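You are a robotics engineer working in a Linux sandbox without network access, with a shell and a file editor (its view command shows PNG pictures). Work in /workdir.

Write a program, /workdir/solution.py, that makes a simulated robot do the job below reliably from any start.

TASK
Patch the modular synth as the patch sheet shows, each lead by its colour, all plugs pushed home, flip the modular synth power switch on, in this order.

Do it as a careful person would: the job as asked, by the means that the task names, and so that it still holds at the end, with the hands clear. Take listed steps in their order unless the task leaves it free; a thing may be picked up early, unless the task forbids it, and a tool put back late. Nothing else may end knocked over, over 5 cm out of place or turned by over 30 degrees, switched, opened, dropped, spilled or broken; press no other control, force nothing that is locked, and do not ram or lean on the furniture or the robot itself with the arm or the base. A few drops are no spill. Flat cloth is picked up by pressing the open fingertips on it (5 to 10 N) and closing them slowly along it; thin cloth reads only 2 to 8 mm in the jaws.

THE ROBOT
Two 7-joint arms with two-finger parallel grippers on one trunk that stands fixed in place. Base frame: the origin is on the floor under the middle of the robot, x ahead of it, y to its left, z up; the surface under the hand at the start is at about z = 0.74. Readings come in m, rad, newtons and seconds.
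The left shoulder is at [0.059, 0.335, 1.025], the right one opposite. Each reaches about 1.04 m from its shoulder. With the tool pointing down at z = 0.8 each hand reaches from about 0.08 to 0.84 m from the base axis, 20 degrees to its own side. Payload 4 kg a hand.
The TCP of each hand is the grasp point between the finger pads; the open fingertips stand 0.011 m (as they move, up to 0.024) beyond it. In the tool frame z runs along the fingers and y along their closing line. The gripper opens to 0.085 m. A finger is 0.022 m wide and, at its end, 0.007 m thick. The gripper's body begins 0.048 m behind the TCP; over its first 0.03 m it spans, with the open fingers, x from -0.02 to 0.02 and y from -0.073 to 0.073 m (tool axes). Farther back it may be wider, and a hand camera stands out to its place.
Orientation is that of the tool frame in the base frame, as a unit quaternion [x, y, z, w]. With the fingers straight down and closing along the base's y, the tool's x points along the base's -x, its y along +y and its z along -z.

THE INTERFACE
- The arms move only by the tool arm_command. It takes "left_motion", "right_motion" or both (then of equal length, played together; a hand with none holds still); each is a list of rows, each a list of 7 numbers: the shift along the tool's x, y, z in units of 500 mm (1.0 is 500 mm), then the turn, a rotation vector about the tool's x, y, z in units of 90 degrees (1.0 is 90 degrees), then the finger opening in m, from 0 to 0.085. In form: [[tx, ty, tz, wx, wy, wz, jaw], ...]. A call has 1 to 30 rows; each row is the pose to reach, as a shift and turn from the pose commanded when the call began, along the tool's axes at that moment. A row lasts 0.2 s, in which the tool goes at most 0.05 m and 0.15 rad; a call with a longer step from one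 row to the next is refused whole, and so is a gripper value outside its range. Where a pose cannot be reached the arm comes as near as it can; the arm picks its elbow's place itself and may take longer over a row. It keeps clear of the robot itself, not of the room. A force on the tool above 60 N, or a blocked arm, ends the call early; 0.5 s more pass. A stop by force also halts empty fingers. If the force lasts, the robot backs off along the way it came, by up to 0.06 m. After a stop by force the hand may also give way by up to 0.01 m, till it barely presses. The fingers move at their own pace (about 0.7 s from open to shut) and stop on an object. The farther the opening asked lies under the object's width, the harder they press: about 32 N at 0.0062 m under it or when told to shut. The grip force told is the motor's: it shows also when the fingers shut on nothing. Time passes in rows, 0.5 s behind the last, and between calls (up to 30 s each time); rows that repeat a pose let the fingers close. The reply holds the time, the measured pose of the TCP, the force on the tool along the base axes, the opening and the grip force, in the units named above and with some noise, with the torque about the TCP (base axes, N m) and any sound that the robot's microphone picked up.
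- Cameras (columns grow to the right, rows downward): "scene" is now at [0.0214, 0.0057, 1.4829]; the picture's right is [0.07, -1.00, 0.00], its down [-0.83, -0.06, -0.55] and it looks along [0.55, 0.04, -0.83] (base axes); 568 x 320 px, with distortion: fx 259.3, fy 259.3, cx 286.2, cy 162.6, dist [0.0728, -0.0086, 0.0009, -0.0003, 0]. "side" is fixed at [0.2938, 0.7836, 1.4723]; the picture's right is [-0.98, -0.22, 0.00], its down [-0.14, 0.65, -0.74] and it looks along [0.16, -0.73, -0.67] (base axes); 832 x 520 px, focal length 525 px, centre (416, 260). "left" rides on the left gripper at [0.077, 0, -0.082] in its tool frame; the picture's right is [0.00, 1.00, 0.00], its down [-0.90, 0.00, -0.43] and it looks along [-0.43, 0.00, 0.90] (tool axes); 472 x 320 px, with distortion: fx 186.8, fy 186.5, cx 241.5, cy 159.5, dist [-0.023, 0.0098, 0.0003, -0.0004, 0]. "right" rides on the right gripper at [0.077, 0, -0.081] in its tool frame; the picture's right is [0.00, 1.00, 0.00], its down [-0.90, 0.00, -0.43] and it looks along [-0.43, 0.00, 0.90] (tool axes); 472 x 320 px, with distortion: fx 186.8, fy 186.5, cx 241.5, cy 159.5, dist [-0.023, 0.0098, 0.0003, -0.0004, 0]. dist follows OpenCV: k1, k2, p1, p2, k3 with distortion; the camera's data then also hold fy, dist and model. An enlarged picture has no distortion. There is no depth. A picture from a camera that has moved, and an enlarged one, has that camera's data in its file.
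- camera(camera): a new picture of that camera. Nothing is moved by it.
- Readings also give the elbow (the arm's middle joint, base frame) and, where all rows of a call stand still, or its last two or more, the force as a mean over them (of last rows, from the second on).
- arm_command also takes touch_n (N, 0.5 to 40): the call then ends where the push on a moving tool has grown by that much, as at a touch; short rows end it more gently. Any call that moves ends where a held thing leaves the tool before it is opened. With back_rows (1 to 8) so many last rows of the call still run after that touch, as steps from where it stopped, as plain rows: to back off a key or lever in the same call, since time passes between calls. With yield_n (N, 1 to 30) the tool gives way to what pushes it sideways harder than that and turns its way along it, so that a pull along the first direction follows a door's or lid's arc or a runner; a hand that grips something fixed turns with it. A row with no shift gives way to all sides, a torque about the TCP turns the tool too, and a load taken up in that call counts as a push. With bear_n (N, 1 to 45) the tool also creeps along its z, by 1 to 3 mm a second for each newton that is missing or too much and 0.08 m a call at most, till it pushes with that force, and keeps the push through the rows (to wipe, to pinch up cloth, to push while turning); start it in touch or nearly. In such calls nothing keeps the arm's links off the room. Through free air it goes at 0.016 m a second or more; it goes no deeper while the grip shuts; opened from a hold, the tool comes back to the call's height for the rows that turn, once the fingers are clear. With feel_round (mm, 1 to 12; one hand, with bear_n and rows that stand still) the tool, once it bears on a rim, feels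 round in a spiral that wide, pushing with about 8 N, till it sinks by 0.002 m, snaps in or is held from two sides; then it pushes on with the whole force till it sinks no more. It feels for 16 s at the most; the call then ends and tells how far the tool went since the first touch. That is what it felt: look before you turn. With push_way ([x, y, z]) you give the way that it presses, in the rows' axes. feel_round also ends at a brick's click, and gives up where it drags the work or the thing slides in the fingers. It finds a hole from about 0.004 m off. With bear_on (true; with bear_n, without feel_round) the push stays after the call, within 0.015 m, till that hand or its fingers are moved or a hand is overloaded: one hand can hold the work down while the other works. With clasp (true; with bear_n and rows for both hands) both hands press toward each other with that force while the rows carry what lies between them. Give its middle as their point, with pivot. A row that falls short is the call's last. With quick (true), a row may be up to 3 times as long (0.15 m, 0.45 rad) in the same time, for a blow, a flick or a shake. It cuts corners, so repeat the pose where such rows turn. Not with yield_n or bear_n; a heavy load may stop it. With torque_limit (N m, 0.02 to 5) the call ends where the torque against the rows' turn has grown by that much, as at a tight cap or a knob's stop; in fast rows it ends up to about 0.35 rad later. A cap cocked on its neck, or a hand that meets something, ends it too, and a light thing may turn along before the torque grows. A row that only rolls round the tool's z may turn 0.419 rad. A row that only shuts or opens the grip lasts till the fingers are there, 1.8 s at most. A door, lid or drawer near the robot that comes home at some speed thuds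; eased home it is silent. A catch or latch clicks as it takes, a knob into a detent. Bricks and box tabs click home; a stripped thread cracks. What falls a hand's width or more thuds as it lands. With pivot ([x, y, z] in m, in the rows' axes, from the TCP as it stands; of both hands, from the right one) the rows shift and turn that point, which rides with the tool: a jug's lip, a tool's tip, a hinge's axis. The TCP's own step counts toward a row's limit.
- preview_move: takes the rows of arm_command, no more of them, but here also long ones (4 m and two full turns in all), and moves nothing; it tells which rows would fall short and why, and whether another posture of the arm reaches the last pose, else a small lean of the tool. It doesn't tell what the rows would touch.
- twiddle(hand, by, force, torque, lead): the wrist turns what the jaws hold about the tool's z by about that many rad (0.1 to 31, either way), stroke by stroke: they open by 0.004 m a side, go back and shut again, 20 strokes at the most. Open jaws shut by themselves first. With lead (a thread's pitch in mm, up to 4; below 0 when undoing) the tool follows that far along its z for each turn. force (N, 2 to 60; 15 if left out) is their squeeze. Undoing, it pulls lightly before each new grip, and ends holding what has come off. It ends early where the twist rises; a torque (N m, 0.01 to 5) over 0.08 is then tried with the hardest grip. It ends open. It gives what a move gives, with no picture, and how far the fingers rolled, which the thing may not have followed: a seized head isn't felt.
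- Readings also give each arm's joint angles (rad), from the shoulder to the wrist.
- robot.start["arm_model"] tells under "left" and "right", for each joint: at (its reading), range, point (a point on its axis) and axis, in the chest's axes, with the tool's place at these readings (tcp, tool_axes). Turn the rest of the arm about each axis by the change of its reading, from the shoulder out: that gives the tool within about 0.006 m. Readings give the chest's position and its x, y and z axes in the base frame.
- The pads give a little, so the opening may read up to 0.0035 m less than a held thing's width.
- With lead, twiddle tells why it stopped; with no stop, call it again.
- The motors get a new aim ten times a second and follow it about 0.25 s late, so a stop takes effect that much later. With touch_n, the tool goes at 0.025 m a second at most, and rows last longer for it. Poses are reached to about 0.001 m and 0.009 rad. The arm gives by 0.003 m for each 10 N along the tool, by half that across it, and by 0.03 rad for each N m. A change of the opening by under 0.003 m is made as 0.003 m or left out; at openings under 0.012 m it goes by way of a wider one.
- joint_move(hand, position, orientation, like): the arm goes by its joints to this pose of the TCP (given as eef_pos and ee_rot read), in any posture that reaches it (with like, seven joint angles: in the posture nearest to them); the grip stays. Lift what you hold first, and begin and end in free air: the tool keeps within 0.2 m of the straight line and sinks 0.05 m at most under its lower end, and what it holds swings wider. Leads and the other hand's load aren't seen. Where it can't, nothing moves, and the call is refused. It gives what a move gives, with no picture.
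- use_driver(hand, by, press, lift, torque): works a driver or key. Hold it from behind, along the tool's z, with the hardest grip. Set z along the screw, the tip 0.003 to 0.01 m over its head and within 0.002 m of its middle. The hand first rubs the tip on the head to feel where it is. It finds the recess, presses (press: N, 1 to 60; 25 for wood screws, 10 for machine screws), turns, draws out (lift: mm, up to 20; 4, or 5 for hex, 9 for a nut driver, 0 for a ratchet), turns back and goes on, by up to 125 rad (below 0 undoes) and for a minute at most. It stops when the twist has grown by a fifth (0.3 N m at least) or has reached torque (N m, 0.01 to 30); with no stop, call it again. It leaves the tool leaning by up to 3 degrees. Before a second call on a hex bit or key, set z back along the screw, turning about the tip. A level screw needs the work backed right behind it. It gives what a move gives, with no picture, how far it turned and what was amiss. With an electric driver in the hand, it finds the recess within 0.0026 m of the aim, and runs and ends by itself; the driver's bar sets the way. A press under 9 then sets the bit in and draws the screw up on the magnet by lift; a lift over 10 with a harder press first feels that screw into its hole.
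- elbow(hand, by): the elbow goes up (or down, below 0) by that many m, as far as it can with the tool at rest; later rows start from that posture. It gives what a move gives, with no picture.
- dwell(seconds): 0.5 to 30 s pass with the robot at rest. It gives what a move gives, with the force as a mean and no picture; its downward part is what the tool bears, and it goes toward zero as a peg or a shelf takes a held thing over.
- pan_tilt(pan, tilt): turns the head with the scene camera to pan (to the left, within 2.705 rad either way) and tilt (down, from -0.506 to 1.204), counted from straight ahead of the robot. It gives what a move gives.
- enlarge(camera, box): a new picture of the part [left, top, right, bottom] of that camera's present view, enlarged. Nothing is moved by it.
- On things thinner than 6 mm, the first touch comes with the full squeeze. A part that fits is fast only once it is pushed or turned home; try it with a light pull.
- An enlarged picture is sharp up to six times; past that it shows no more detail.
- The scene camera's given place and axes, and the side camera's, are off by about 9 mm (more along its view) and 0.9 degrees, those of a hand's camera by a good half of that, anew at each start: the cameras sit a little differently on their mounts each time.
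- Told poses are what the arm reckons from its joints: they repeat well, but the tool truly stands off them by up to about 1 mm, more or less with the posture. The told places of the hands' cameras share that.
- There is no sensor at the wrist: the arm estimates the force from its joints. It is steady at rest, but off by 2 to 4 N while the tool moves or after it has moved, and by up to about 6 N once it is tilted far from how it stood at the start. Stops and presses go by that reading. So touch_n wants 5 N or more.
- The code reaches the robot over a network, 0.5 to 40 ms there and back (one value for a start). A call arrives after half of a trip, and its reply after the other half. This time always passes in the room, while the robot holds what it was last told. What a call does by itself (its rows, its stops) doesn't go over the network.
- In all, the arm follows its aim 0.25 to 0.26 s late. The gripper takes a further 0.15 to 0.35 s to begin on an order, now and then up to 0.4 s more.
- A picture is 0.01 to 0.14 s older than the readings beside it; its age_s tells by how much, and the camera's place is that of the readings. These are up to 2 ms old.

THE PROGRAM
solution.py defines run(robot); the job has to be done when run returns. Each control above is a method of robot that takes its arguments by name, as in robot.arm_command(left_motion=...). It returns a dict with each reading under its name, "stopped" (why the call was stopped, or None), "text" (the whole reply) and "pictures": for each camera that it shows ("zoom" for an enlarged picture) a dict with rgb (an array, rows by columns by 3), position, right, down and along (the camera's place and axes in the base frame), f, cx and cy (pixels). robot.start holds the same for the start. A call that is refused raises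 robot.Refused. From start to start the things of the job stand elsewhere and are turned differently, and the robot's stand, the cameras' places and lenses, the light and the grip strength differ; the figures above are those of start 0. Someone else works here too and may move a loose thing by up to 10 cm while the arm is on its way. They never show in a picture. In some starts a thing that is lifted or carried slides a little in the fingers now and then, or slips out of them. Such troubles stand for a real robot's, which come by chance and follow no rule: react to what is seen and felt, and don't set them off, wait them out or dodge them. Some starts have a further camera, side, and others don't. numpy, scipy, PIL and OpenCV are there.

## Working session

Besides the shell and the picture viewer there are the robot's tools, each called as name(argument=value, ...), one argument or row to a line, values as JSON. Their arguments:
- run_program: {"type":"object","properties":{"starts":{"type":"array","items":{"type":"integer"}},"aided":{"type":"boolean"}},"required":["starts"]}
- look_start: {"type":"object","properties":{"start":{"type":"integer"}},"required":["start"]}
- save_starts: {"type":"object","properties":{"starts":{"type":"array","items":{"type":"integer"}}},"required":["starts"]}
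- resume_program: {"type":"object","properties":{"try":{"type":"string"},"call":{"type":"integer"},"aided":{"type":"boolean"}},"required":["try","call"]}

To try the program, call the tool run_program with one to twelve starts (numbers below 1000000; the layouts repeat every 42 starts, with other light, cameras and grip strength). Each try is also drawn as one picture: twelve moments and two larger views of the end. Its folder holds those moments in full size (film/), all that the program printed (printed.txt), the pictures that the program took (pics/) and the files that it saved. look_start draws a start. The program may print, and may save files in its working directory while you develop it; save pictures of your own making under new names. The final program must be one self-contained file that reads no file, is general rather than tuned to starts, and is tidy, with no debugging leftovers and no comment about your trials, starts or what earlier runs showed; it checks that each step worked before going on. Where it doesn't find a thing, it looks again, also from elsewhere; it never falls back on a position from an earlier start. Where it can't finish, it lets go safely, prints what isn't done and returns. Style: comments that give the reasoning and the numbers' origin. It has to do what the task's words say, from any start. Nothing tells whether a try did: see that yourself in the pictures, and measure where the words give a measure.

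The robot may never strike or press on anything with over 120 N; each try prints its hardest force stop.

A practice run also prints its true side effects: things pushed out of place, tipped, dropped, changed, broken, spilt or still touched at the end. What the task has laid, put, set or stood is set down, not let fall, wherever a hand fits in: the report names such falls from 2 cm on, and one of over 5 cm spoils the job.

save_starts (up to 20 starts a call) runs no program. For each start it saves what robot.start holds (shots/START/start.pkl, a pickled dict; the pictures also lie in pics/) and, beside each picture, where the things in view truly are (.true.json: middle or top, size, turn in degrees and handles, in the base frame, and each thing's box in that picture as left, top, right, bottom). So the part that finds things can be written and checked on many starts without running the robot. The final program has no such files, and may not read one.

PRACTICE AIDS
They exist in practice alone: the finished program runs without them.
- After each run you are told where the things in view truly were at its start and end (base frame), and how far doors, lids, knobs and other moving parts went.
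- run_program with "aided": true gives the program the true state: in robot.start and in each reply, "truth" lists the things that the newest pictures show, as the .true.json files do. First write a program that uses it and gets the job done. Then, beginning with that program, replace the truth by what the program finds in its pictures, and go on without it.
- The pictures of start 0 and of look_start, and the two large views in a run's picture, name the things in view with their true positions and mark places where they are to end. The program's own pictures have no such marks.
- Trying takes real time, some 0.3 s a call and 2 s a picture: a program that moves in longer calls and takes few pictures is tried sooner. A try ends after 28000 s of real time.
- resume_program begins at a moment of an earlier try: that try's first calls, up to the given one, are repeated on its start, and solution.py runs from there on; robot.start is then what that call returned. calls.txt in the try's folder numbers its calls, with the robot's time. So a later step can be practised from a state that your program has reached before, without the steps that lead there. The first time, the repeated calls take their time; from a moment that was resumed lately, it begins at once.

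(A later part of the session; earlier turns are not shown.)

```bash
cd /workdir && cat t66.py && cat t67.py && cat build.sh && cat n0.py && cat src/90_job.py
```

```text
from fake import *
import dev,time
G=Snag.free.__globals__
# layout: (run, apparent depth, outer rear (out,front), outer angle, inner rear, inner angle)
D={3:('040_start3',.036,(.04,-.035),-15,(-.255,.04),165),8:('040_start8',.015,(.15,-.09),-28,(-.11,.05),150),19:('040_start19',.04,(.17,-.135),-35,(-.08,.025),148),
   23:('025_start23',.086,(.10,-.075),-15,(-.16,.035),160),38:('040_start38',.048,(.04,-.025),-10,(-.255,.055),168)}
def setup(s):
    run,d,o,oa,i,ia=D[s]
    st=state(run,60) if s not in(19,23) else state(run,98 if s==19 else 999)
    F=Fake(s); j=Job(F); j.room.panel=Panel(*st['panel']); foot,axes=st['sheet']; foot=foot.copy(); foot[2]=j.room.table+.005; j.room.sheet=(foot,axes)
    j.clear_hands(); j.patch={'pink':[(4,2),(5,0)]}
    Snag.crossing=lambda s,c:['pink']
    S=Snag(j); S.depth=d; S.lead=Lead(j,'pink',j.patch['pink'])
    def mk(r,a):
        ax=np.array([np.cos(np.radians(a)),np.sin(np.radians(a)),0])@S.axes
        return Plug(S.place([*r,.0036])+BODY*ax,ax)
    S.P=[mk(o,oa),mk(i,ia)]; S.done=False
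    return F,j,S
def take(self,posture,hold,least=0):
    hand=hold.hand; hand.fly(posture,True); hand.slide(pose_for(hold.plug,hold.grip,hold.ahead,hold.skew)); hand.grip(.011); hand.held=hold.grip
    S.k=[p is hold.plug for p in S.P].index(True)
Lead.take=take
def leave(self,hand):
    if hand.held is not None:
        p=hand.held.to_room(hand.pose); S.P[S.k]=Plug(np.r_[p.foot[:2],S.P[0].foot[2]],unit(p.axis*[1,1,0]))
        o=S.P[1-S.k]; over=S.tail(S.P[0])+S.tail(S.P[1])-CABLE
        if over>0: S.P[1-S.k]=Plug(o.foot-over*o.axis,o.axis)
    else: S.done=True
    self.lead.let_go(hand); self.job.withdraw(hand)
Snag.leave=leave
def haul(self,hand,way,limit,done):
    t=0
    while not done(t,0): hand.nudge(.012*way); t+=.012
    hand.nudge(-.015*way)
Snag.haul=haul
Snag.plugs=lambda s:s.P
Snag.emerging=lambda s,c:[] if S.done else ['pink']
def strands(s):
    ys=[s.local(p.at(-BODY))[1]*(CLAMP+s.depth)/(s.local(p.at(-BODY))[0]+s.depth) for p in s.P]
    return np.array([min(ys),max(ys)+.01])
Snag.strands=strands
Hand.check_hold=lambda s:None
_g=Hand.gap; Hand.gap=property(lambda s:.008 if getattr(s,"jaw",1)==0 and s.held is None else _g.fget(s))
Survey.follow_sheet=Survey.follow_synth=lambda s:None
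G['log']=lambda *a:print('  ',*[np.round(x,3) if isinstance(x,(float,np.ndarray)) else (np.round(x.foot,3),np.round(x.axis,2)) if isinstance(x,Plug) else x for x in a]) if a[0] in('take','stop','clamp','TROUBLE','pinch','plugs') else None
G['checkpoint']=lambda *a:None
Eyes.zoom=Eyes.look=lambda *a:None
for s in map(int,sys.argv[1:]):
    F,j,S=setup(s); print('==',s); t=time.time()
    print(j.attempt(S.free),S.done,round(time.time()-t),'s cpu',round(F.t))
import sys; sys.argv=sys.argv[:1]
exec(open('t66.py').read())
F,j,S=setup(3); j.room.berth=0; hand=S.puller; plug=S.P[0]
stops=S.stops(); print([(round(c,1),p[-1].R[:,2].round(2)) for c,p in stops])
for cost,come,hold in S.grips(hand,plug,True):
    for more,course in S.swings(plug,-.08)[::3]:
        pose=pose_for(course[-1][0],hold.grip,course[-1][1])
        m,r=hand_outline(pose.p[None],pose.R[None],2*PLUG_RADIUS)
        rooms=[apart(*hand_outline(np.array([p.p for p in poses]),np.array([p.R for p in poses]),0),m[0],r).min() for _,poses in stops]
        print(round(cost,1),hold.grip.axis.round(2),hold.grip.foot.round(3),hold.ahead.round(2),hold.skew,pose.R[:,2].round(2),'room',round(max(rooms),3),[len(hand.chain.postures(shifted(pose,b*S.axes[0]))) for b in(0,.05,.08)])
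#!/bin/sh
# build.sh [extra files]: concatenates src/ (and extras) into solution.py
cd /workdir && cat src/[0-9]*.py "$@" > solution.py && python -m py_compile solution.py
N_LEADS = 0
# ---------------------------------------------------------------- the job

def patching_order(patch):
    """Leads whose jacks lie behind those of others come first, as the hands come from the front."""
    left, order = dict(patch), []

    def shuts_in(colour):
        behind = sum(c == column and r < row for column, row in left[colour] for jacks in left.values() for c, r in jacks)
        return behind, sum(row for _, row in left[colour])

    while left:
        order.append(min(left, key=shuts_in))
        del left[order[-1]]
    return order


class Job:
    def __init__(self, robot):
        self.robot, self.reading, self.room = robot, robot.start, Room()
        self.hands = {name: Hand(self, name) for name in ("left", "right")}
        left, right = self.hands.values()
        left.other, right.other = right, left
        self.survey = Survey(self)
        self.random = np.random.default_rng(0)
        self.patch = {}
        self.troubles = 0       # with the present lead
        self.last_trouble = None
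        self.heard = Counter()
        self.pulled = 0         # pops that are accounted for
        self.home = set()       # jacks whose plugs are right in
        self.caught = set()     # leads that could not be got out from under the sheet's stand
        self.powered = False

    def call(self, control, **arguments):
        try:
            reply = getattr(self.robot, control)(**arguments)
        except self.robot.Refused as refusal:
            raise Trouble(f"{control} was refused ({refusal})")
        self.reading = {**self.reading, **reply}
        sounds = reply["text"].partition("heard")[2].split("\n")[0]
        self.heard.update(sound for sound in ("snap", "pop", "click") if sound in sounds)
        LOG[0] = self.reading["time_s"]  #DEV
        if sounds: log("HEARD", sounds)  #DEV
        if reply["stopped"] and "touch" not in str(arguments) and "feel" not in str(arguments): log("STOPPED", reply["stopped"])  #DEV
        return reply

    def attempt(self, step, *arguments):
        try:
            step(*arguments)
            return True
        except Trouble as trouble:
            log("TROUBLE", trouble)
            self.last_trouble = trouble
            return False

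    def ranked(self, options):
        """Options (cost, ...), cheapest first. After troubles the costs are shaken up, so as to try other ways."""
        return sorted(((cost + self.random.uniform(0, max(0, self.troubles - 1)), *rest) for cost, *rest in options),
                      key=lambda option: option[0])

    def park(self, hand, aside=0.33):
        """Beside the synth and out of the head camera's way, turned as it will be to catch a plug."""
        x, y = (0.42, 0.0) if self.room.panel is None else self.room.panel.place([0.04, -0.08, 0])[:2]
        place = np.array([np.clip(x, 0.36, 0.45), 0.6 * y + aside * hand.side, 1.12])
        if norm(hand.pose.p - place) > 0.03:
            hand.fly_to([Pose(place, attitude(-hand.side * np.radians(degrees), np.radians(20))) for degrees in (80, 55, 20)])

    def withdraw(self, hand):
        """Up and back, out from between the leads."""
        rise = self.room.table + 0.27 - hand.pose.p[2]
        if rise > 0.01:
            planned = hand.best_plan([(k, [shifted(hand.pose, share * rise * (UP - back * hand.pose.R[:, 2] * [1, 1, 0]))])
                                      for k, (share, back) in enumerate(itertools.product((1, 0.6), (0.4, 0, 1, -0.4)))], 1, from_here=True)
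            if planned:
                hand.trace(planned[1])
            else:
                hand.nudge(0.05 * UP)

    def collect_hands(self):
        """After a trouble: empty hands open and come away, and the synth is looked for anew."""
        for hand in self.hands.values():
            if hand.gap < EMPTY:
                hand.held = None
        for hand in self.hands.values():
            if hand.held is None:
                hand.grip(max(hand.jaw, JAW_NARROW))
                if hand.pose.p[2] < self.room.table + 0.3:
                    hand.nudge(-0.04 * hand.aim.R[:, 2])
                    self.withdraw(hand)
        if self.patch:
            self.survey.follow_synth()

    def clear_hands(self):
        for hand in self.hands.values():
            hand.grip(JAW_NARROW)
            self.withdraw(hand)
            self.park(hand)

    def prepare(self):
        self.clear_hands()
        self.survey.find_synth()
        self.survey.calibrate()
        self.patch = self.survey.read_patch()

    def free_leads(self):
        """Best before any lead is plugged, as the arms reach low across the synth for this."""
        self.clear_hands()
        self.survey.follow_sheet()
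        snag = Snag(self)
        try:
            snag.free()
        finally:
            self.caught.update(snag.colours)

    def inspect(self):
        """A plug that is pulled from its spring pops. Where that was heard and not meant, or a plug is seen to stand
        well proud, those that are not seen to be home are struck off, to be pressed in or plugged anew."""
        self.clear_hands()
        self.survey.follow_synth()
        popped, self.pulled = self.heard["pop"] > self.pulled, self.heard["pop"]
        for column in (0, 3):
            views = self.eyes.zooms(lattice(self.room.panel.jack((column + 1, 1)) + 0.02 * UP, (0.05, 0.08, 0.03), 0.01))
            for jack in [jack for jack in self.home if column <= jack[0] < column + 3]:
                heights = Sight(self, self.room.plugged[jack]).standing(views, jack)
                # One view's height may be 3 mm off.
                if (not heights or np.median(heights) > 0.0025) if popped else (len(heights) > 1 and min(heights) > 0.004):
                    log("STRUCK", jack, heights)
                    self.home.remove(jack)

    def switch_on(self):
        """Press the rocker's far end, marked ON, with the edge of the shut fingertips. It stands 13 mm over the panel
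        and clicks down to 7 mm; no switch takes over 40 N."""
        hand, panel = self.hands["right"], self.room.panel
        spot, options = panel.place([ROCKER[0], ROCKER[1] + 0.01, 0.03]), []
        for degrees, tilt in itertools.product((90, 70, 110, 50, 30, 0), (20, 30, 10)):
            axes = attitude(panel.yaw + np.radians(degrees), np.radians(tilt))
            pose = Pose(spot - axes @ [PAD - 0.001, 0, fingertip(0)], axes)
            options.append((abs(degrees - 90) / 20 + abs(tilt - 20) / 20, [shifted(pose, 0.15 * UP - 0.03 * axes[:, 2] * [1, 1, 0]), pose]))
        planned = hand.best_plan(options)
        if not planned:
            raise Trouble("the power switch cannot be reached")
        hand.fly(planned[1][0])
        hand.grip(0)
        hand.trace(planned[1])
        hand.nudge(-0.013 * UP, touch_n=6)
        hand.drive(-UP, hand.pose.p[2] - planned[2][1][1].p[2] + 0.026, 45, "click")
        hand.slide(planned[2][1][1])
        self.withdraw(hand)
        self.park(hand)
        if not self.survey.lamp_lit():
            raise Trouble("the power lamp is not lit")
        self.powered = True

    def unpatched(self):
        return [colour for colour in patching_order(self.patch)[:N_LEADS] if not self.home.issuperset(self.patch[colour])]

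    def work(self):
        if not restore(self):  #DEV
          if not any(self.attempt(self.prepare) for _ in range(3)):
            return
          checkpoint(self, "prepared")  #DEV
          self.attempt(self.free_leads)
          if not N_LEADS: return  #DEV
        for _ in range(3):
            for colour in self.unpatched():
                log("=====", colour)
                Lead(self, colour, self.patch[colour]).patch()
                if self.heard["pop"] > self.pulled:
                    break       # mend that before more leads shut it in
            self.attempt(self.inspect)
            if not self.unpatched():
                break
        # The power comes last, so it stays off while the patch is not whole.
        for self.troubles in range(4):
            if self.unpatched() or self.attempt(self.switch_on):
                break
            self.attempt(self.collect_hands)


def run(robot):
    robot = Counted(robot)  #DEV
    job = Job(robot)
    job.work()
    job.attempt(job.clear_hands)
    if not job.powered:
        leads = ", ".join(job.unpatched() if job.patch else ["all"]) or "none"
        print(f"Not done: the power is not seen to be on; leads still to be patched: {leads}. Last trouble: {job.last_trouble}.")
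    job.eyes.look("scene")  #DEV
    job.eyes.zooms(job.room.panel.place(lattice(np.array([0.04, 0, 0.03]), (0.2, 0.1, 0.06), 0.02)))  #DEV
    log("END", job.powered, job.heard)  #DEV
```

```bash
cd /workdir && cat src/00_head.py src/05_dev.py src/10_math.py src/20_kin.py src/30_room.py src/40_hand.py src/75_grips.py
```

```text
"""Patch the modular synth as its patch sheet shows, then switch it on."""

import copy
import itertools
from collections import Counter, namedtuple
from functools import cached_property

import cv2
import numpy as np
from scipy import ndimage
from scipy.optimize import least_squares, linear_sum_assignment
from scipy.spatial.distance import cdist
from scipy.spatial.transform import Rotation

TABLE_Z = 0.74          # as given; replaced by the panel's measured height less PANEL_HEIGHT
JOINT_MARGIN = 0.08     # rad kept from every joint's end
TRIES = 6               # troubles borne with one lead before it is given up

# The synth's make, in m, in panel axes: u to the right, v away from the player, w up,
# from the middle of the third module's face plate.
PITCH = 0.058                       # from module to module
ROWS = (0.012, -0.023, -0.058)      # v of the three jacks of a module
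PLATE = (0.02875, 0.0835)           # half sides of a face plate; plates 0, 2 and 4 are white
PANEL_HEIGHT = 0.062                # over the table
CASE = [((-0.166, -0.089, -0.07), (0.268, 0.089, 0.0)),     # the box and its two wooden cheeks
        ((-0.166, -0.092, -0.07), (-0.151, 0.092, 0.005)), ((0.253, -0.092, -0.07), (0.268, 0.092, 0.005))]
KNOB_V, KNOB_HEIGHT, KNOB_RADIUS = 0.054, 0.022, 0.011
ROCKER, LAMP = (0.222, -0.031), (0.222, 0.02)

# The patch sheet: about A3, leaning back on its stand. Its drawing has the panel's 6 x 3 jacks on a regular grid,
# given here in shares of its width (from the left) and height (from below).
SHEET = (0.42, 0.30)
SHEET_FOOT = 0.005      # its lower edge over the table
SHEET_BERTH = 0.012     # kept from it, as its place is known less well than the panel's
SHEET_LEAN = np.radians(30)
SHEET_COLUMNS = 0.107 + 0.1562 * np.arange(6)
SHEET_ROWS = 0.702 - 0.14 * np.arange(3)

# A plug, measured from its foot, where the pin leaves the eight-sided body.
PIN, BODY, RELIEF = 0.014, 0.03, 0.008
PIN_RADIUS, PLUG_RADIUS = 0.00175, 0.0056
CABLE = 0.29

# Tints (see View.tints) of the colours that leads come in, and of what lies behind them.
COLOURS = {"red": (0.74, 0.36), "orange": (0.44, 0.83), "yellow": (0.12, 0.8), "green": (-0.47, 0.08),
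           "blue": (-0.29, -0.66), "purple": (0.31, -0.46), "pink": (0.49, 0.0)}
BACKDROPS = {"wood": (0.21, 0.42), "dim room": (0.03, -0.36)}
WARMER = np.array([0.38, 0.92])     # the way a tint shifts from the room's bluish light to the lamp's


class Trouble(Exception):
    """A step did not work out; the caller may try another way."""


import pickle, base64, zlib
LOG = [0, 0, 0]
N_LEADS = 7
STATE = None
PINS = []
def log(*things):
  with open("log.txt", "a") as f:
    with np.printoptions(precision=4, suppress=True, linewidth=200):
        print(f"[{LOG[0]:.0f}s c{LOG[2]} f{LOG[1]}]", *[round(float(t), 4) if isinstance(t, (float, np.floating)) else t for t in things], file=f)
def shot(views, plug):
    LOG[1] += 1
    ims = []
    for v in views:
        im = v.rgb[..., ::-1].copy()
        for p in v.project(np.vstack([plug_rims(v, plug)[0], plug.at(PIN)])):
            cv2.circle(im, tuple(np.clip(np.round(p * 16), -9e4, 9e4).astype(int).tolist()), 14, (255, 255, 255), -1, cv2.LINE_AA, 4)
        ims.append(im)
    cv2.imwrite(f"fit{LOG[1]:03d}.jpg", np.hstack(ims))
class Counted:
    def __init__(s, robot):
        s.r, s.Refused, s.start = robot, robot.Refused, dict(robot.start)
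        if STATE:
            s.state = pickle.loads(zlib.decompress(base64.b64decode(STATE)))
            LOG[2] = s.state["call"]
            s.start = dict({**s.state["reading"], **robot.start}, pictures={
                k: dict(v, rgb=np.zeros((v["size"][1], v["size"][0], 3), np.uint8)) for k, v in s.state["lenses"].items()})
    def __getattr__(s, name):
        def f(**k):
            out = getattr(s.r, name)(**k)
            LOG[2] += 1
            return out
        return f
def checkpoint(job, name):
    L = {}
    for k in job.eyes.lenses:
        v = job.eyes.lens(k)
        L[k] = dict(position=v.told.p, right=v.told.R[:, 0], down=v.told.R[:, 1], along=v.told.R[:, 2], f=v.f[0], fy=v.f[1],
                    cx=v.middle[0] + .5, cy=v.middle[1] + .5, dist=v.dist, size=v.size)
    st = dict(call=LOG[2], lenses=L, reading={k: v for k, v in job.reading.items() if k not in ("pictures", "truth")},
              mounts=job.eyes.mounts, whites=job.eyes.whites, panel=(job.room.panel.origin, job.room.panel.yaw), sheet=job.room.sheet,
              plugged=job.room.plugged, patch=job.patch, home=job.home,
              hands={n: (tuple(h.aim), h.jaw, h.held and tuple(h.held)) for n, h in job.hands.items()})
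    pickle.dump(st, open(f"state{LOG[2]:04d}_{name}.pkl", "wb"))
def restore(job):
    if not STATE:
        return False
    st = job.robot.state
    job.eyes.mounts, job.eyes.whites, job.patch = st["mounts"], st["whites"], st["patch"]
    job.room.panel, job.room.sheet, job.room.plugged = Panel(*st["panel"]), st["sheet"], st["plugged"]
    job.home = st.get("home", set(st["plugged"]))
    for n, (aim, jaw, held) in st["hands"].items():
        h = job.hands[n]
        h.aim, h.jaw, h.held = Pose(*aim), jaw, held and Plug(*held)
    return True


# ---------------------------------------------------------------- geometry

UP = np.array([0.0, 0.0, 1.0])
Pose = namedtuple("Pose", "p R")


def norm(v):
    return np.linalg.norm(v, axis=-1)


def unit(v):
    v = np.asarray(v, float)
    return v / np.maximum(norm(v), 1e-12)[..., None]


def wrapped(angle):
    return (angle + np.pi) % (2 * np.pi) - np.pi


def rotation(vector):
    return Rotation.from_rotvec(np.array(vector, float)).as_matrix()


def turn_of(matrix):
    return Rotation.from_matrix(matrix).as_rotvec()


def orthonormal(matrix):
    return Rotation.from_matrix(matrix).as_matrix()


def level(heading):
    return np.array([np.cos(heading), np.sin(heading), 0.0])


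def frame(z, x):
    """Axes with the given z and an x as near to the given one as can be."""
    z = unit(z)
    x = unit(x - z * (z @ x))
    return np.stack([x, np.cross(z, x), z], 1)


def attitude(heading, tilt):
    """Tool axes with the camera behind the fingers as seen along the heading, and the fingers
    swung from straight down towards the heading by tilt (above 0 the camera is the low side)."""
    ahead = level(heading)
    return frame(np.sin(tilt) * ahead - np.cos(tilt) * UP, -np.cos(tilt) * ahead - np.sin(tilt) * UP)


def shifted(pose, by):
    return Pose(pose.p + by, pose.R)


def between(a, b, share):
    return Pose(a.p + share * (b.p - a.p), a.R @ rotation(share * turn_of(a.R.T @ b.R)))


# ---------------------------------------------------------------- kinematics

def turns(axis, angles):
    """Rotation matrices about one unit axis, for an array of angles."""
    k = np.cross(np.eye(3), axis)
    a = np.asarray(angles)[..., None, None]
    return np.eye(3) + np.sin(a) * k + (1 - np.cos(a)) * (k @ k)


def zyz(m):
    """Both sets of z-y-z Euler angles of the matrices m."""
    a = np.arctan2(m[:, 1, 2], m[:, 0, 2])
    b = np.arccos(np.clip(m[:, 2, 2], -1, 1))
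    c = np.arctan2(m[:, 2, 1], -m[:, 2, 0])
    return np.stack([a, b, c], 1), np.stack([a + np.pi, -b, c + np.pi], 1)


class Chain:
    """One arm's kinematics, from robot.start["arm_model"]."""

    def __init__(self, model, chest, chest_axes):
        self.at = np.array(model["at"])
        self.low, self.high = np.array(model["range"]).T
        self.points = chest + np.array(model["point"]) @ chest_axes
        self.axes = unit(np.array(model["axis"]) @ chest_axes)
        self.tcp = chest + np.array(model["tcp"]) @ chest_axes
        self.tool = orthonormal((np.array(model["tool_axes"]) @ chest_axes).T)
        # At all-zero readings the arm points straight up; that gives its lengths and each joint's sense.
        tcp, self.tool0, points, axes = (a[0] for a in self.forward(np.zeros((1, 7))))
        self.sense = np.sign(axes[np.arange(7), [2, 1, 2, 1, 2, 1, 2]])
        self.shoulder = np.array([*points[0, :2], points[1, 2]])
        self.upper, self.fore, self.hand = np.diff([*points[[1, 3, 5], 2], tcp[2]])

    def forward(self, q):
        """TCP, tool axes, joint points and joint axes for each row of q."""
        rot = np.tile(np.eye(3), (len(q), 1, 1))
        shift = np.zeros((len(q), 3))
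        points, axes = [], []
        for point, axis, angle in zip(self.points, self.axes, (q - self.at).T):
            points.append(rot @ point + shift)
            axes.append(rot @ axis)
            rot = rot @ turns(axis, angle)
            shift = points[-1] - rot @ point
        return rot @ self.tcp + shift, rot @ self.tool, np.stack(points, 1), np.stack(axes, 1)

    def margin(self, q):
        return np.minimum(q - self.low, self.high - q).min(-1)

    def postures(self, pose):
        """Joint angles that reach the pose, for elbows swung every 9 degrees and both wrist flips."""
        reach = pose.p - self.hand * pose.R[:, 2] - self.shoulder
        d = norm(reach)
        bend = (d * d - self.upper ** 2 - self.fore ** 2) / (2 * self.upper * self.fore)
        if abs(bend) > 0.99:
            return np.zeros((0, 7))
        bend = np.arccos(bend)
        n = reach / d
        top = unit(UP - n * n[2])
        swing = np.radians(np.arange(-90, 91, 9))[:, None]
        along = (d * d + self.upper ** 2 - self.fore ** 2) / (2 * d)
        elbow = along * n + np.sqrt(self.upper ** 2 - along ** 2) * (np.cos(swing) * top + np.sin(swing) * np.cross(n, top))
        z = unit(elbow)
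        y = unit(np.cross(z, reach - elbow))
        upper = np.stack([np.cross(y, z), y, z], -1)
        wrist = (upper @ turns(np.eye(3)[1], bend)).transpose(0, 2, 1) @ pose.R @ self.tool0.T
        q = np.vstack([np.c_[s, np.full(len(s), bend), w] for s in zyz(upper) for w in zyz(wrist)])
        q = wrapped(q * self.sense)
        q = q[self.margin(q) > -0.05]
        # The links are set off sideways by some 12 mm, which the closed form leaves out: polish by Newton steps.
        for _ in range(4):
            if not len(q):
                return q
            p, rot, points, axes = self.forward(q)
            miss = np.c_[pose.p - p, 0.5 * np.cross(rot, pose.R, axis=-2).sum(-1)]
            jac = np.concatenate([np.cross(axes, p[:, None] - points), axes], -1)
            q = q + (jac @ np.linalg.solve(jac.transpose(0, 2, 1) @ jac + 1e-5 * np.eye(6), miss[..., None]))[..., 0]
        return q[(norm(miss) < 0.002) & (self.margin(q) > JOINT_MARGIN)]


# ---------------------------------------------------------------- obstacles and routes

class Panel:
    """Where the synth's front panel lies."""

    def __init__(self, origin, yaw):
        self.origin, self.yaw = np.array(origin), yaw
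        self.axes = np.array([level(yaw - np.pi / 2), level(yaw), UP])

    def place(self, uvw):
        return self.origin + np.asarray(uvw) @ self.axes

    def local(self, points):
        return (points - self.origin) @ self.axes.T

    def jack(self, jack):
        column, row = jack
        return self.place([(column - 2) * PITCH, ROWS[row], 0.001])


def box_distance(points, low, high):
    out = np.maximum(np.asarray(low) - points, points - np.asarray(high))
    return norm(np.maximum(out, 0)) + np.minimum(out.max(-1), 0)


def post_distance(points, foot, height, radius):
    rel = points - foot
    rel[..., 2] -= np.clip(rel[..., 2], 0, height - radius)
    return norm(rel) - radius


def fingertip(gap):
    """How far the fingertips stand beyond the TCP: they swing on 57.5 mm links, from 11 mm (open) to 24 mm."""
    return np.sqrt(0.0575 ** 2 - (gap / 2 - 0.0057) ** 2) - 0.033


FINGER_BALLS = 10


def hand_balls(gap):
    """The hand's outline as balls (x, y, z, radius) in tool axes; the first FINGER_BALLS are the fingers."""
    h, tip = gap / 2, fingertip(gap)
    paired = [(x, h + 0.007, tip - back, 0.007) for x in (-0.004, 0.004) for back in (0.007, 0.019)]
    paired += [(0, h + 0.006, tip - 0.033, 0.012), (0, h + 0.022, tip - 0.049, 0.013),
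               (0, 0.038 + 0.58 * h, -0.045 - 0.4 * h, 0.012), (0, 0.053 + 0.15 * h, -0.066 - 0.5 * h, 0.013),
               (0, 0.012 + h / 2, -0.045, 0.02), (0, 0.025, -0.08, 0.024), (0.06, 0.026, -0.152, 0.025)]
    single = [(0, 0, -z, 0.041) for z in (0.125, 0.165, 0.21, 0.26)]
    single += [(-0.043, 0, -0.097, 0.022), (0.083, 0, -0.099, 0.021), (0.055, 0, -0.113, 0.012), (0.06, 0, -0.152, 0.025)]
    return np.array([(x, side * y, z, r) for x, y, z, r in paired for side in (1, -1)] + single)


def hand_outline(p, rot, gap):
    balls = hand_balls(gap)
    return p[:, None] + balls[:, :3] @ rot.transpose(0, 2, 1), balls[:, 3]


def arm_outline(chain, q, gap):
    """Middles and radii of balls round hand, forearm and upper arm, for each row of q."""
    p, rot, joints, _ = chain.forward(q)
    middles, radii = hand_outline(p, rot, gap)
    share = np.linspace(0, 1, 7)[:-1, None]
    links = [joints[:, a, None] * (1 - share) + joints[:, b, None] * share for a, b in ((5, 3), (3, 1))]
    return np.concatenate([middles, *links], 1), np.r_[radii, np.full(12, 0.058)]


class Room:
    """What the arms must keep off."""

    def __init__(self):
        self.panel = None
        self.sheet = None       # (middle of the lower edge, axes: along it, up its face, out of its face)
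        self.plugged = {}       # jack -> colour
        self.dangling = None    # the tip of a plug that hangs from a hand
        self.berth = SHEET_BERTH

    @property
    def table(self):
        return TABLE_Z if self.panel is None else self.panel.origin[2] - PANEL_HEIGHT

    def clearance(self, middles, radii, loops=False, skip=None):
        """Least room round each set of balls. Fingers may come down to the table. With loops, the air
        that leads arch or hang through counts too; skip is what is meant to be touched: a jack's plug or the sheet."""
        room = middles[..., 2] - self.table
        room[:, :FINGER_BALLS] += 0.02
        room = np.minimum(room, post_distance(middles, (0, 0, TABLE_Z), 0.85, 0.07))    # the head's mast
        for side in (-1, 1):                                                            # the arms' pedestals
            room[:, :-9] = np.minimum(room[:, :-9], post_distance(middles[:, :-9], (0.06, 0.33 * side, TABLE_Z), 0.35, 0.065))
        if self.panel is not None:
            local = self.panel.local(middles)
            room = np.min([room, *(box_distance(local, *box) for box in CASE)], 0)
            posts = [((c - 2) * PITCH, KNOB_V, KNOB_HEIGHT + 0.004, KNOB_RADIUS) for c in range(6)]
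            posts += [((c - 2) * PITCH, ROWS[r], 0.042, 0.006) for c, r in self.plugged if (c, r) != skip]
            posts += [(ROCKER[0], ROCKER[1] + v, 0.017, 0.011) for v in (-0.009, 0.009)]
            for u, v, height, radius in posts:
                room = np.minimum(room, post_distance(local, (u, v, 0), height, radius))
            if loops and self.plugged:
                room = np.minimum(room, box_distance(local, (-0.15, -0.08, 0), (0.21, 0.12, 0.16)))
< truncated lines 344-382 >
...    before, q = layers[-1], chain.postures(pose)
        if not len(q) or not len(before):
            return None
        q = q[free(q, k)]
        travel = norm(q[None] - before[:, None])
        i, j = np.nonzero(travel < 1.8)
        if not len(i):
            return None
        # Two postures follow one another only if the tool stays on its way half way between them.
        half = between(steps[k - 1], pose, 0.5)
        p, rot = chain.forward((before[i] + q[j]) / 2)[:2]
        keep = (norm(p - half.p) < 0.012) & ((rot * half.R).sum((1, 2)) > 2.99)
        total = np.full(travel.shape, np.inf)
        total[i[keep], j[keep]] = (cost[:, None] + 0.3 * travel + 0.3 * travel ** 2)[i[keep], j[keep]]
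        alive = np.isfinite(total.min(0))
        if not alive.any():
            return None
        layers.append(q[alive])
        links.append(total.argmin(0)[alive])
        cost = total.min(0)[alive] + strain(chain, q[alive]) * (1.0 if k == len(steps) - 1 else 0.15)
    if not len(cost):
        return None
    index = [int(cost.argmin())]
    for link in links[::-1]:
        index.append(link[index[-1]])
    return cost.min(), np.array([layer[i] for layer, i in zip(layers, index[::-1])])


# ---------------------------------------------------------------- one hand

class Hand:
    """Moves one arm. Long moves go by joints, in postures planned here; short ones go straight."""

    def __init__(self, job, name):
        self.job, self.name, self.side = job, name, 1 if name == "left" else -1
        start = job.reading
        self.chain = Chain(start["arm_model"][name], np.array(start["chest position"]), np.array(start["chest axes"]))
        self.aim = self.pose
        self.jaw = min(self.gap, 0.085)
        self.other = None
        self.held = None        # the plug between the fingers, in tool axes

    def read(self, what):
        return self.job.reading[f"{self.name}_{what}"]

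    @property
    def pose(self):
        return Pose(np.array(self.read("eef_pos")), Rotation.from_quat(self.read("ee_rot")).as_matrix())

    @property
    def q(self):
        return np.array(self.read("joint angles"))

    @property
    def gap(self):
        return self.read("finger_gap")

    @property
    def force(self):
        return np.array(self.read("ft_force"))

    def outline(self):
        middles, radii = arm_outline(self.chain, self.q[None], self.gap)
        return middles[0], radii

    def room_round(self, q, loops=False, alone=False, skip=None):
        """Least room round the arm in each posture; the other arm counts as 12 mm stouter than it is."""
        middles, radii = arm_outline(self.chain, q, max(self.gap, JAW_NARROW))
        room = self.job.room.clearance(middles, radii, loops, skip)
        return room if alone else np.minimum(room, apart(middles, radii, *self.other.outline()) - 0.012)

    # -- straight moves

    def rows(self, pose, step, jaw):
        shift, turn = self.aim.R.T @ (pose.p - self.aim.p), turn_of(self.aim.R.T @ pose.R)
        n = min(26, int(max(norm(shift) / step, norm(turn) / 0.12)) + 1)
        return [[*(shift * k / n / 0.5).tolist(), *(turn * k / n / (np.pi / 2)).tolist(), float(jaw)] for k in range(1, n + 1)]

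    def slide(self, pose, step=0.03, jaw=None, rest=0, **options):
        """Straight to the pose, then so many rows at rest. Tells whether it got there unstopped."""
        self.jaw = self.jaw if jaw is None else jaw
        rows = self.rows(pose, step, self.jaw)
        reply = self.job.call("arm_command", **{f"{self.name}_motion": rows + rows[-1:] * rest}, **options)
        short = bool(reply["stopped"]) or "out of reach" in reply["text"]
        self.aim = self.pose if short or "bear_n" in options else pose
        if self.jaw == 0:
            self.check_hold()
        return not short

    def nudge(self, by, **options):
        return self.slide(shifted(self.aim, by), **options)

    def correct(self, goal):
        """From the measured pose to the goal: what the arm stands off its aim stays the same over a short way."""
        return self.slide(Pose(goal.p + self.aim.p - self.pose.p, goal.R @ self.pose.R.T @ self.aim.R), step=0.01, touch_n=20)

    def grip(self, jaw):
        self.slide(self.aim, jaw=jaw, rest=2)

    def drive(self, way, travel, force, sound):
        """Push or pull along way till the sound is heard, within that travel and force; then take the load off.
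        Under load the arm gives by some 0.7 mm and 1.2 mrad a newton, enough to cock a pin in its jack,
        so each step of 3 mm also sets the measured pose back on its line. Tells whether the sound came."""
        start, unloaded, before = self.pose, self.force, self.job.heard[sound]
        for _ in range(25):
            off = start.p - self.pose.p
            self.slide(Pose(self.aim.p + off + (0.003 - off @ way) * way, start.R @ self.pose.R.T @ self.aim.R), 0.0015, rest=2)
            log("push", (self.pose.p - start.p) @ way * 1e3, self.force, self.job.heard[sound] - before)
            if self.job.heard[sound] > before or (self.pose.p - start.p) @ way > travel or (unloaded - self.force) @ way > force:
                break
        self.slide(self.pose)
        return self.job.heard[sound] > before

    # -- moves by joints

    def swing(self, q):
        """To the posture q, all joints together; in pieces, since the robot refuses wide swings."""
        begin = self.q
        pieces = int(abs(q - begin).max() / 1.3) + 1
        for k in range(1, pieces + 1):
            self.joint_step(begin + (q - begin) * k / pieces)

    def joint_step(self, q, halvings=2):
        p, rot = (a[0] for a in self.chain.forward(q[None])[:2])
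        try:
            reply = self.job.call("joint_move", hand=self.name, position=p.tolist(),
                                  orientation=Rotation.from_matrix(rot).as_quat().tolist(), like=q.tolist())
        except Trouble:
            if not halvings:
                raise
            self.joint_step((self.q + q) / 2, halvings - 1)
            return self.joint_step(q, halvings - 1)
        self.aim = self.pose if reply["stopped"] else Pose(p, rot)
        if reply["stopped"] and norm(self.pose.p - p) > 0.01:
            raise Trouble(f"the {self.name} arm was stopped ({reply['stopped']})")

    def way_to(self, goal):
        """Postures that lead the empty hand to the posture goal, over the things on the table; None if there are none."""
        begin, table = self.q, self.job.room.table

        def spare(q):
            """Room to spare: to solid things, to the leads' loops, and to the bench, which holds things that
            are not modelled, so that the arm had better stay high and near the work."""
            middles = arm_outline(self.chain, q, self.gap)[0]
            bench = np.minimum(middles[..., 2] - table - 0.17, np.minimum(0.9 - abs(middles[..., 1]), middles[..., 0] + 0.25))
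            return np.c_[self.room_round(q) - 0.02, self.room_round(q, loops=True) - 0.01, bench.min(1)]

        ends = np.array([begin, goal])
        places, short = self.chain.forward(ends)[0], np.minimum(spare(ends), 0) - 0.004

        def clear(a, b):
            # Where an end of the way is short of room, so may be the postures near it.
            q = np.linspace(a, b, int(abs(b - a).max() / 0.06) + 2)
            away = norm(self.chain.forward(q)[0][:, None] - places)[..., None]
            return (spare(q) > np.minimum((short + [0.08, 0.2, 0.2] * away).min(1), 0)).all()

        if clear(begin, goal):
            return [goal]
        # Else grow ways from both ends through ever wider scattered postures, till one posture joins both.
        trees = [[begin]], [[goal]]
        for spread in np.linspace(0.1, 1.0, 500):
            via = begin + self.job.random.random() * (goal - begin) + self.job.random.normal(0, spread, 7)
            if self.chain.margin(via) < JOINT_MARGIN or not clear(via, via):
                continue
            links = []
            for tree in trees:
                nearest = [tree[0]] + sorted(tree[1:], key=lambda way: norm(way[-1] - via))[:2]
                links.append(next((way for way in nearest if clear(way[-1], via)), None))
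                tree += [links[-1] + [via]] if links[-1] else []
            if all(links):
                return links[0][1:] + [via] + links[1][::-1]
        return None

    def plan(self, poses, from_here=False, alone_from=99, skip=None):
        """Postures for a run of poses, begun in the present posture or else in any: (cost, postures) or None.
        From the pose numbered alone_from on, the other arm is taken to have made way."""
        steps, marks = steps_through([self.pose] * from_here + poses)
        shared = marks[alone_from] if alone_from < len(marks) else len(steps)

        def free(q, k):
            return self.room_round(q, alone=k >= shared, skip=skip) > 0.002

        if from_here:
            return thread(self.chain, steps, free, self.q[None])
        first = self.chain.postures(steps[0])
        if not len(first):
            return None
        first = first[free(first, 0)]
        return thread(self.chain, steps, free, first, 0.25 * abs(first - self.q).max(-1) + strain(self.chain, first))

    def best_plan(self, options, enough=3, **how):
        """Of options (cost, poses, ...), cheapest first, the best of the first few that can be done,
        as (cost, postures, option); None if none can."""
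        plans = []
        for option in self.job.ranked(options)[:60]:
            planned = self.plan(option[1], **how)
            if planned:
                plans.append((option[0] + planned[0], planned[1], option))
            if len(plans) == enough:
                break
        return min(plans, key=lambda plan: plan[0], default=None)

    def fly(self, posture, other_idle=False):
        """Empty-handed to the posture. An idle other hand is sent further aside if need be."""
        way = self.way_to(posture)
        if not way and other_idle:
            self.job.park(self.other, 0.46)
            way = self.way_to(posture)
        if not way:
            raise Trouble(f"the {self.name} hand has no clear way")
        for q in way:
            self.swing(q)

    def fly_to(self, poses):
        """Empty-handed to the first of these poses that can be reached."""
        planned = self.best_plan([(k, [pose]) for k, pose in enumerate(poses)], enough=1)
        if not planned:
            raise Trouble(f"the {self.name} hand cannot get there")
        self.fly(planned[1][0])

    def trace(self, postures):
        """Along planned postures (the first is the present one), leaving out those that lie on the way anyhow."""
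        p, rot = self.chain.forward(postures)[:2]

        def direct(i, j):
            way_p, way_rot = self.chain.forward(np.linspace(postures[i], postures[j], j - i + 1))[:2]
            return (abs(postures[j] - postures[i]).max() < 1.0 and norm(way_p - p[i:j + 1]).max() < 0.012
                    and (way_rot * rot[i:j + 1]).sum((1, 2)).min() > 2.98)

        i = 0
        while i < len(postures) - 1:
            i = max([i + 1] + [j for j in range(i + 2, len(postures)) if direct(i, j)])
            self.joint_step(postures[i])
            self.check_hold()
            self.other.check_hold()

    def check_hold(self):
        if self.held is not None and self.gap < EMPTY:
            self.held = None
            raise Trouble(f"the plug slipped from the {self.name} hand")


# ---------------------------------------------------------------- grips

PAD = 0.011                     # half a finger's width
GRIP_ANGLE = np.radians(40)     # between tool and plug: with less the palm meets the cable, with more the camera the panel
JAW_NARROW = 0.022              # leaves 5 mm each side of a plug, and room for its neighbours
EMPTY = 0.0012                  # the opening reads less than this only on nothing; the 4 mm cable reads 2.5 mm


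def grip_of(angle, depth, flipped=False, bare=0.008):
    """A plug in tool axes, at that angle to the fingers, its pin on the camera's side unless flipped. The pads
    reach past its axis by depth and leave so much of the body bare, to stay off the panel when it is home."""
    side, tip = -1 if flipped else 1, fingertip(2 * PLUG_RADIUS)
    sin, cos = np.sin(angle), np.cos(angle)
    axis, ahead = np.array([side * sin, 0, cos]), np.array([-side * cos, 0, sin])
    return Plug((tip * cos + PAD * sin + bare) * axis + (tip * sin + PAD * abs(cos) - depth) * ahead, axis)


# For a plug that hangs or stands free: deeper would hide its outline from the other hand's camera.
FREE_GRIP = grip_of(GRIP_ANGLE, 0.009)
# The pads' lowest corners close round the cable's sleeve just behind the body and push on its shoulder.
SHOULDER_GRIP = grip_of(GRIP_ANGLE, 2 * PAD * np.cos(GRIP_ANGLE), bare=BODY + 0.001)


def pose_for(plug, grip, ahead, skew=0.0):
    """The tool's pose in which the grip is that plug, with the fingers coming at it along ahead.
    With skew they stand turned about that way, and will swing a loose plug into line as they close."""
    if skew:
        axis = rotation(skew * ahead) @ plug.axis
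        plug = Plug(plug.at(-0.02) + 0.02 * axis, axis)     # the pads' corner comes 20 mm behind the foot
    axes = frame(plug.axis, ahead) @ frame(grip.axis, UP).T
    return Pose(plug.foot - axes @ grip.foot, axes)


def hand_room(room, poses, gap, skip=None):
    """Least room round the hand alone at each of the poses."""
    return room.clearance(*hand_outline(np.array([p.p for p in poses]), np.array([p.R for p in poses]), gap), skip=skip)


def in_turns(hands, courses):
    """Shares two hands' courses out in turns, so that they keep apart and the lead between them stays slack.
    Gives [(hand, postures)] with the fewest turns, or None."""
    (middles_a, radii_a), (middles_b, radii_b) = (arm_outline(h.chain, q, h.gap) for h, q in zip(hands, courses))
    room = np.array([apart(middles_b, radii_b, middles, radii_a) for middles in middles_a])
    ends = []
    for hand, q in zip(hands, courses):
        p, rot = hand.chain.forward(q)[:2]
        ends.append(p + rot @ hand.held.at(-BODY))
    span = ends[0][:, None] - ends[1]
    # A level span needs 70 mm of the cable for its two bends, a hanging one has only one bend.
    slack = np.maximum(CABLE - 0.07 + 0.15 * abs(span[..., 2]), norm(span[0, 0]) + 0.002) - norm(span)
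    fine = (room > min(0.012, room[0, 0] - 0.002)) & (slack > 0)
    ways, queue = {(0, 0): []}, [(0, 0)]
    for here in queue:
        for k in (0, 1):
            there = list(here)
            while there[k] + 1 < fine.shape[k]:
                there[k] += 1
                if not fine[tuple(there)]:
                    break
                if tuple(there) not in ways:
                    ways[tuple(there)] = ways[here] + [(hands[k], courses[k][here[k]:there[k] + 1])]
                    queue.append(tuple(there))
    return ways.get((fine.shape[0] - 1, fine.shape[1] - 1))
```

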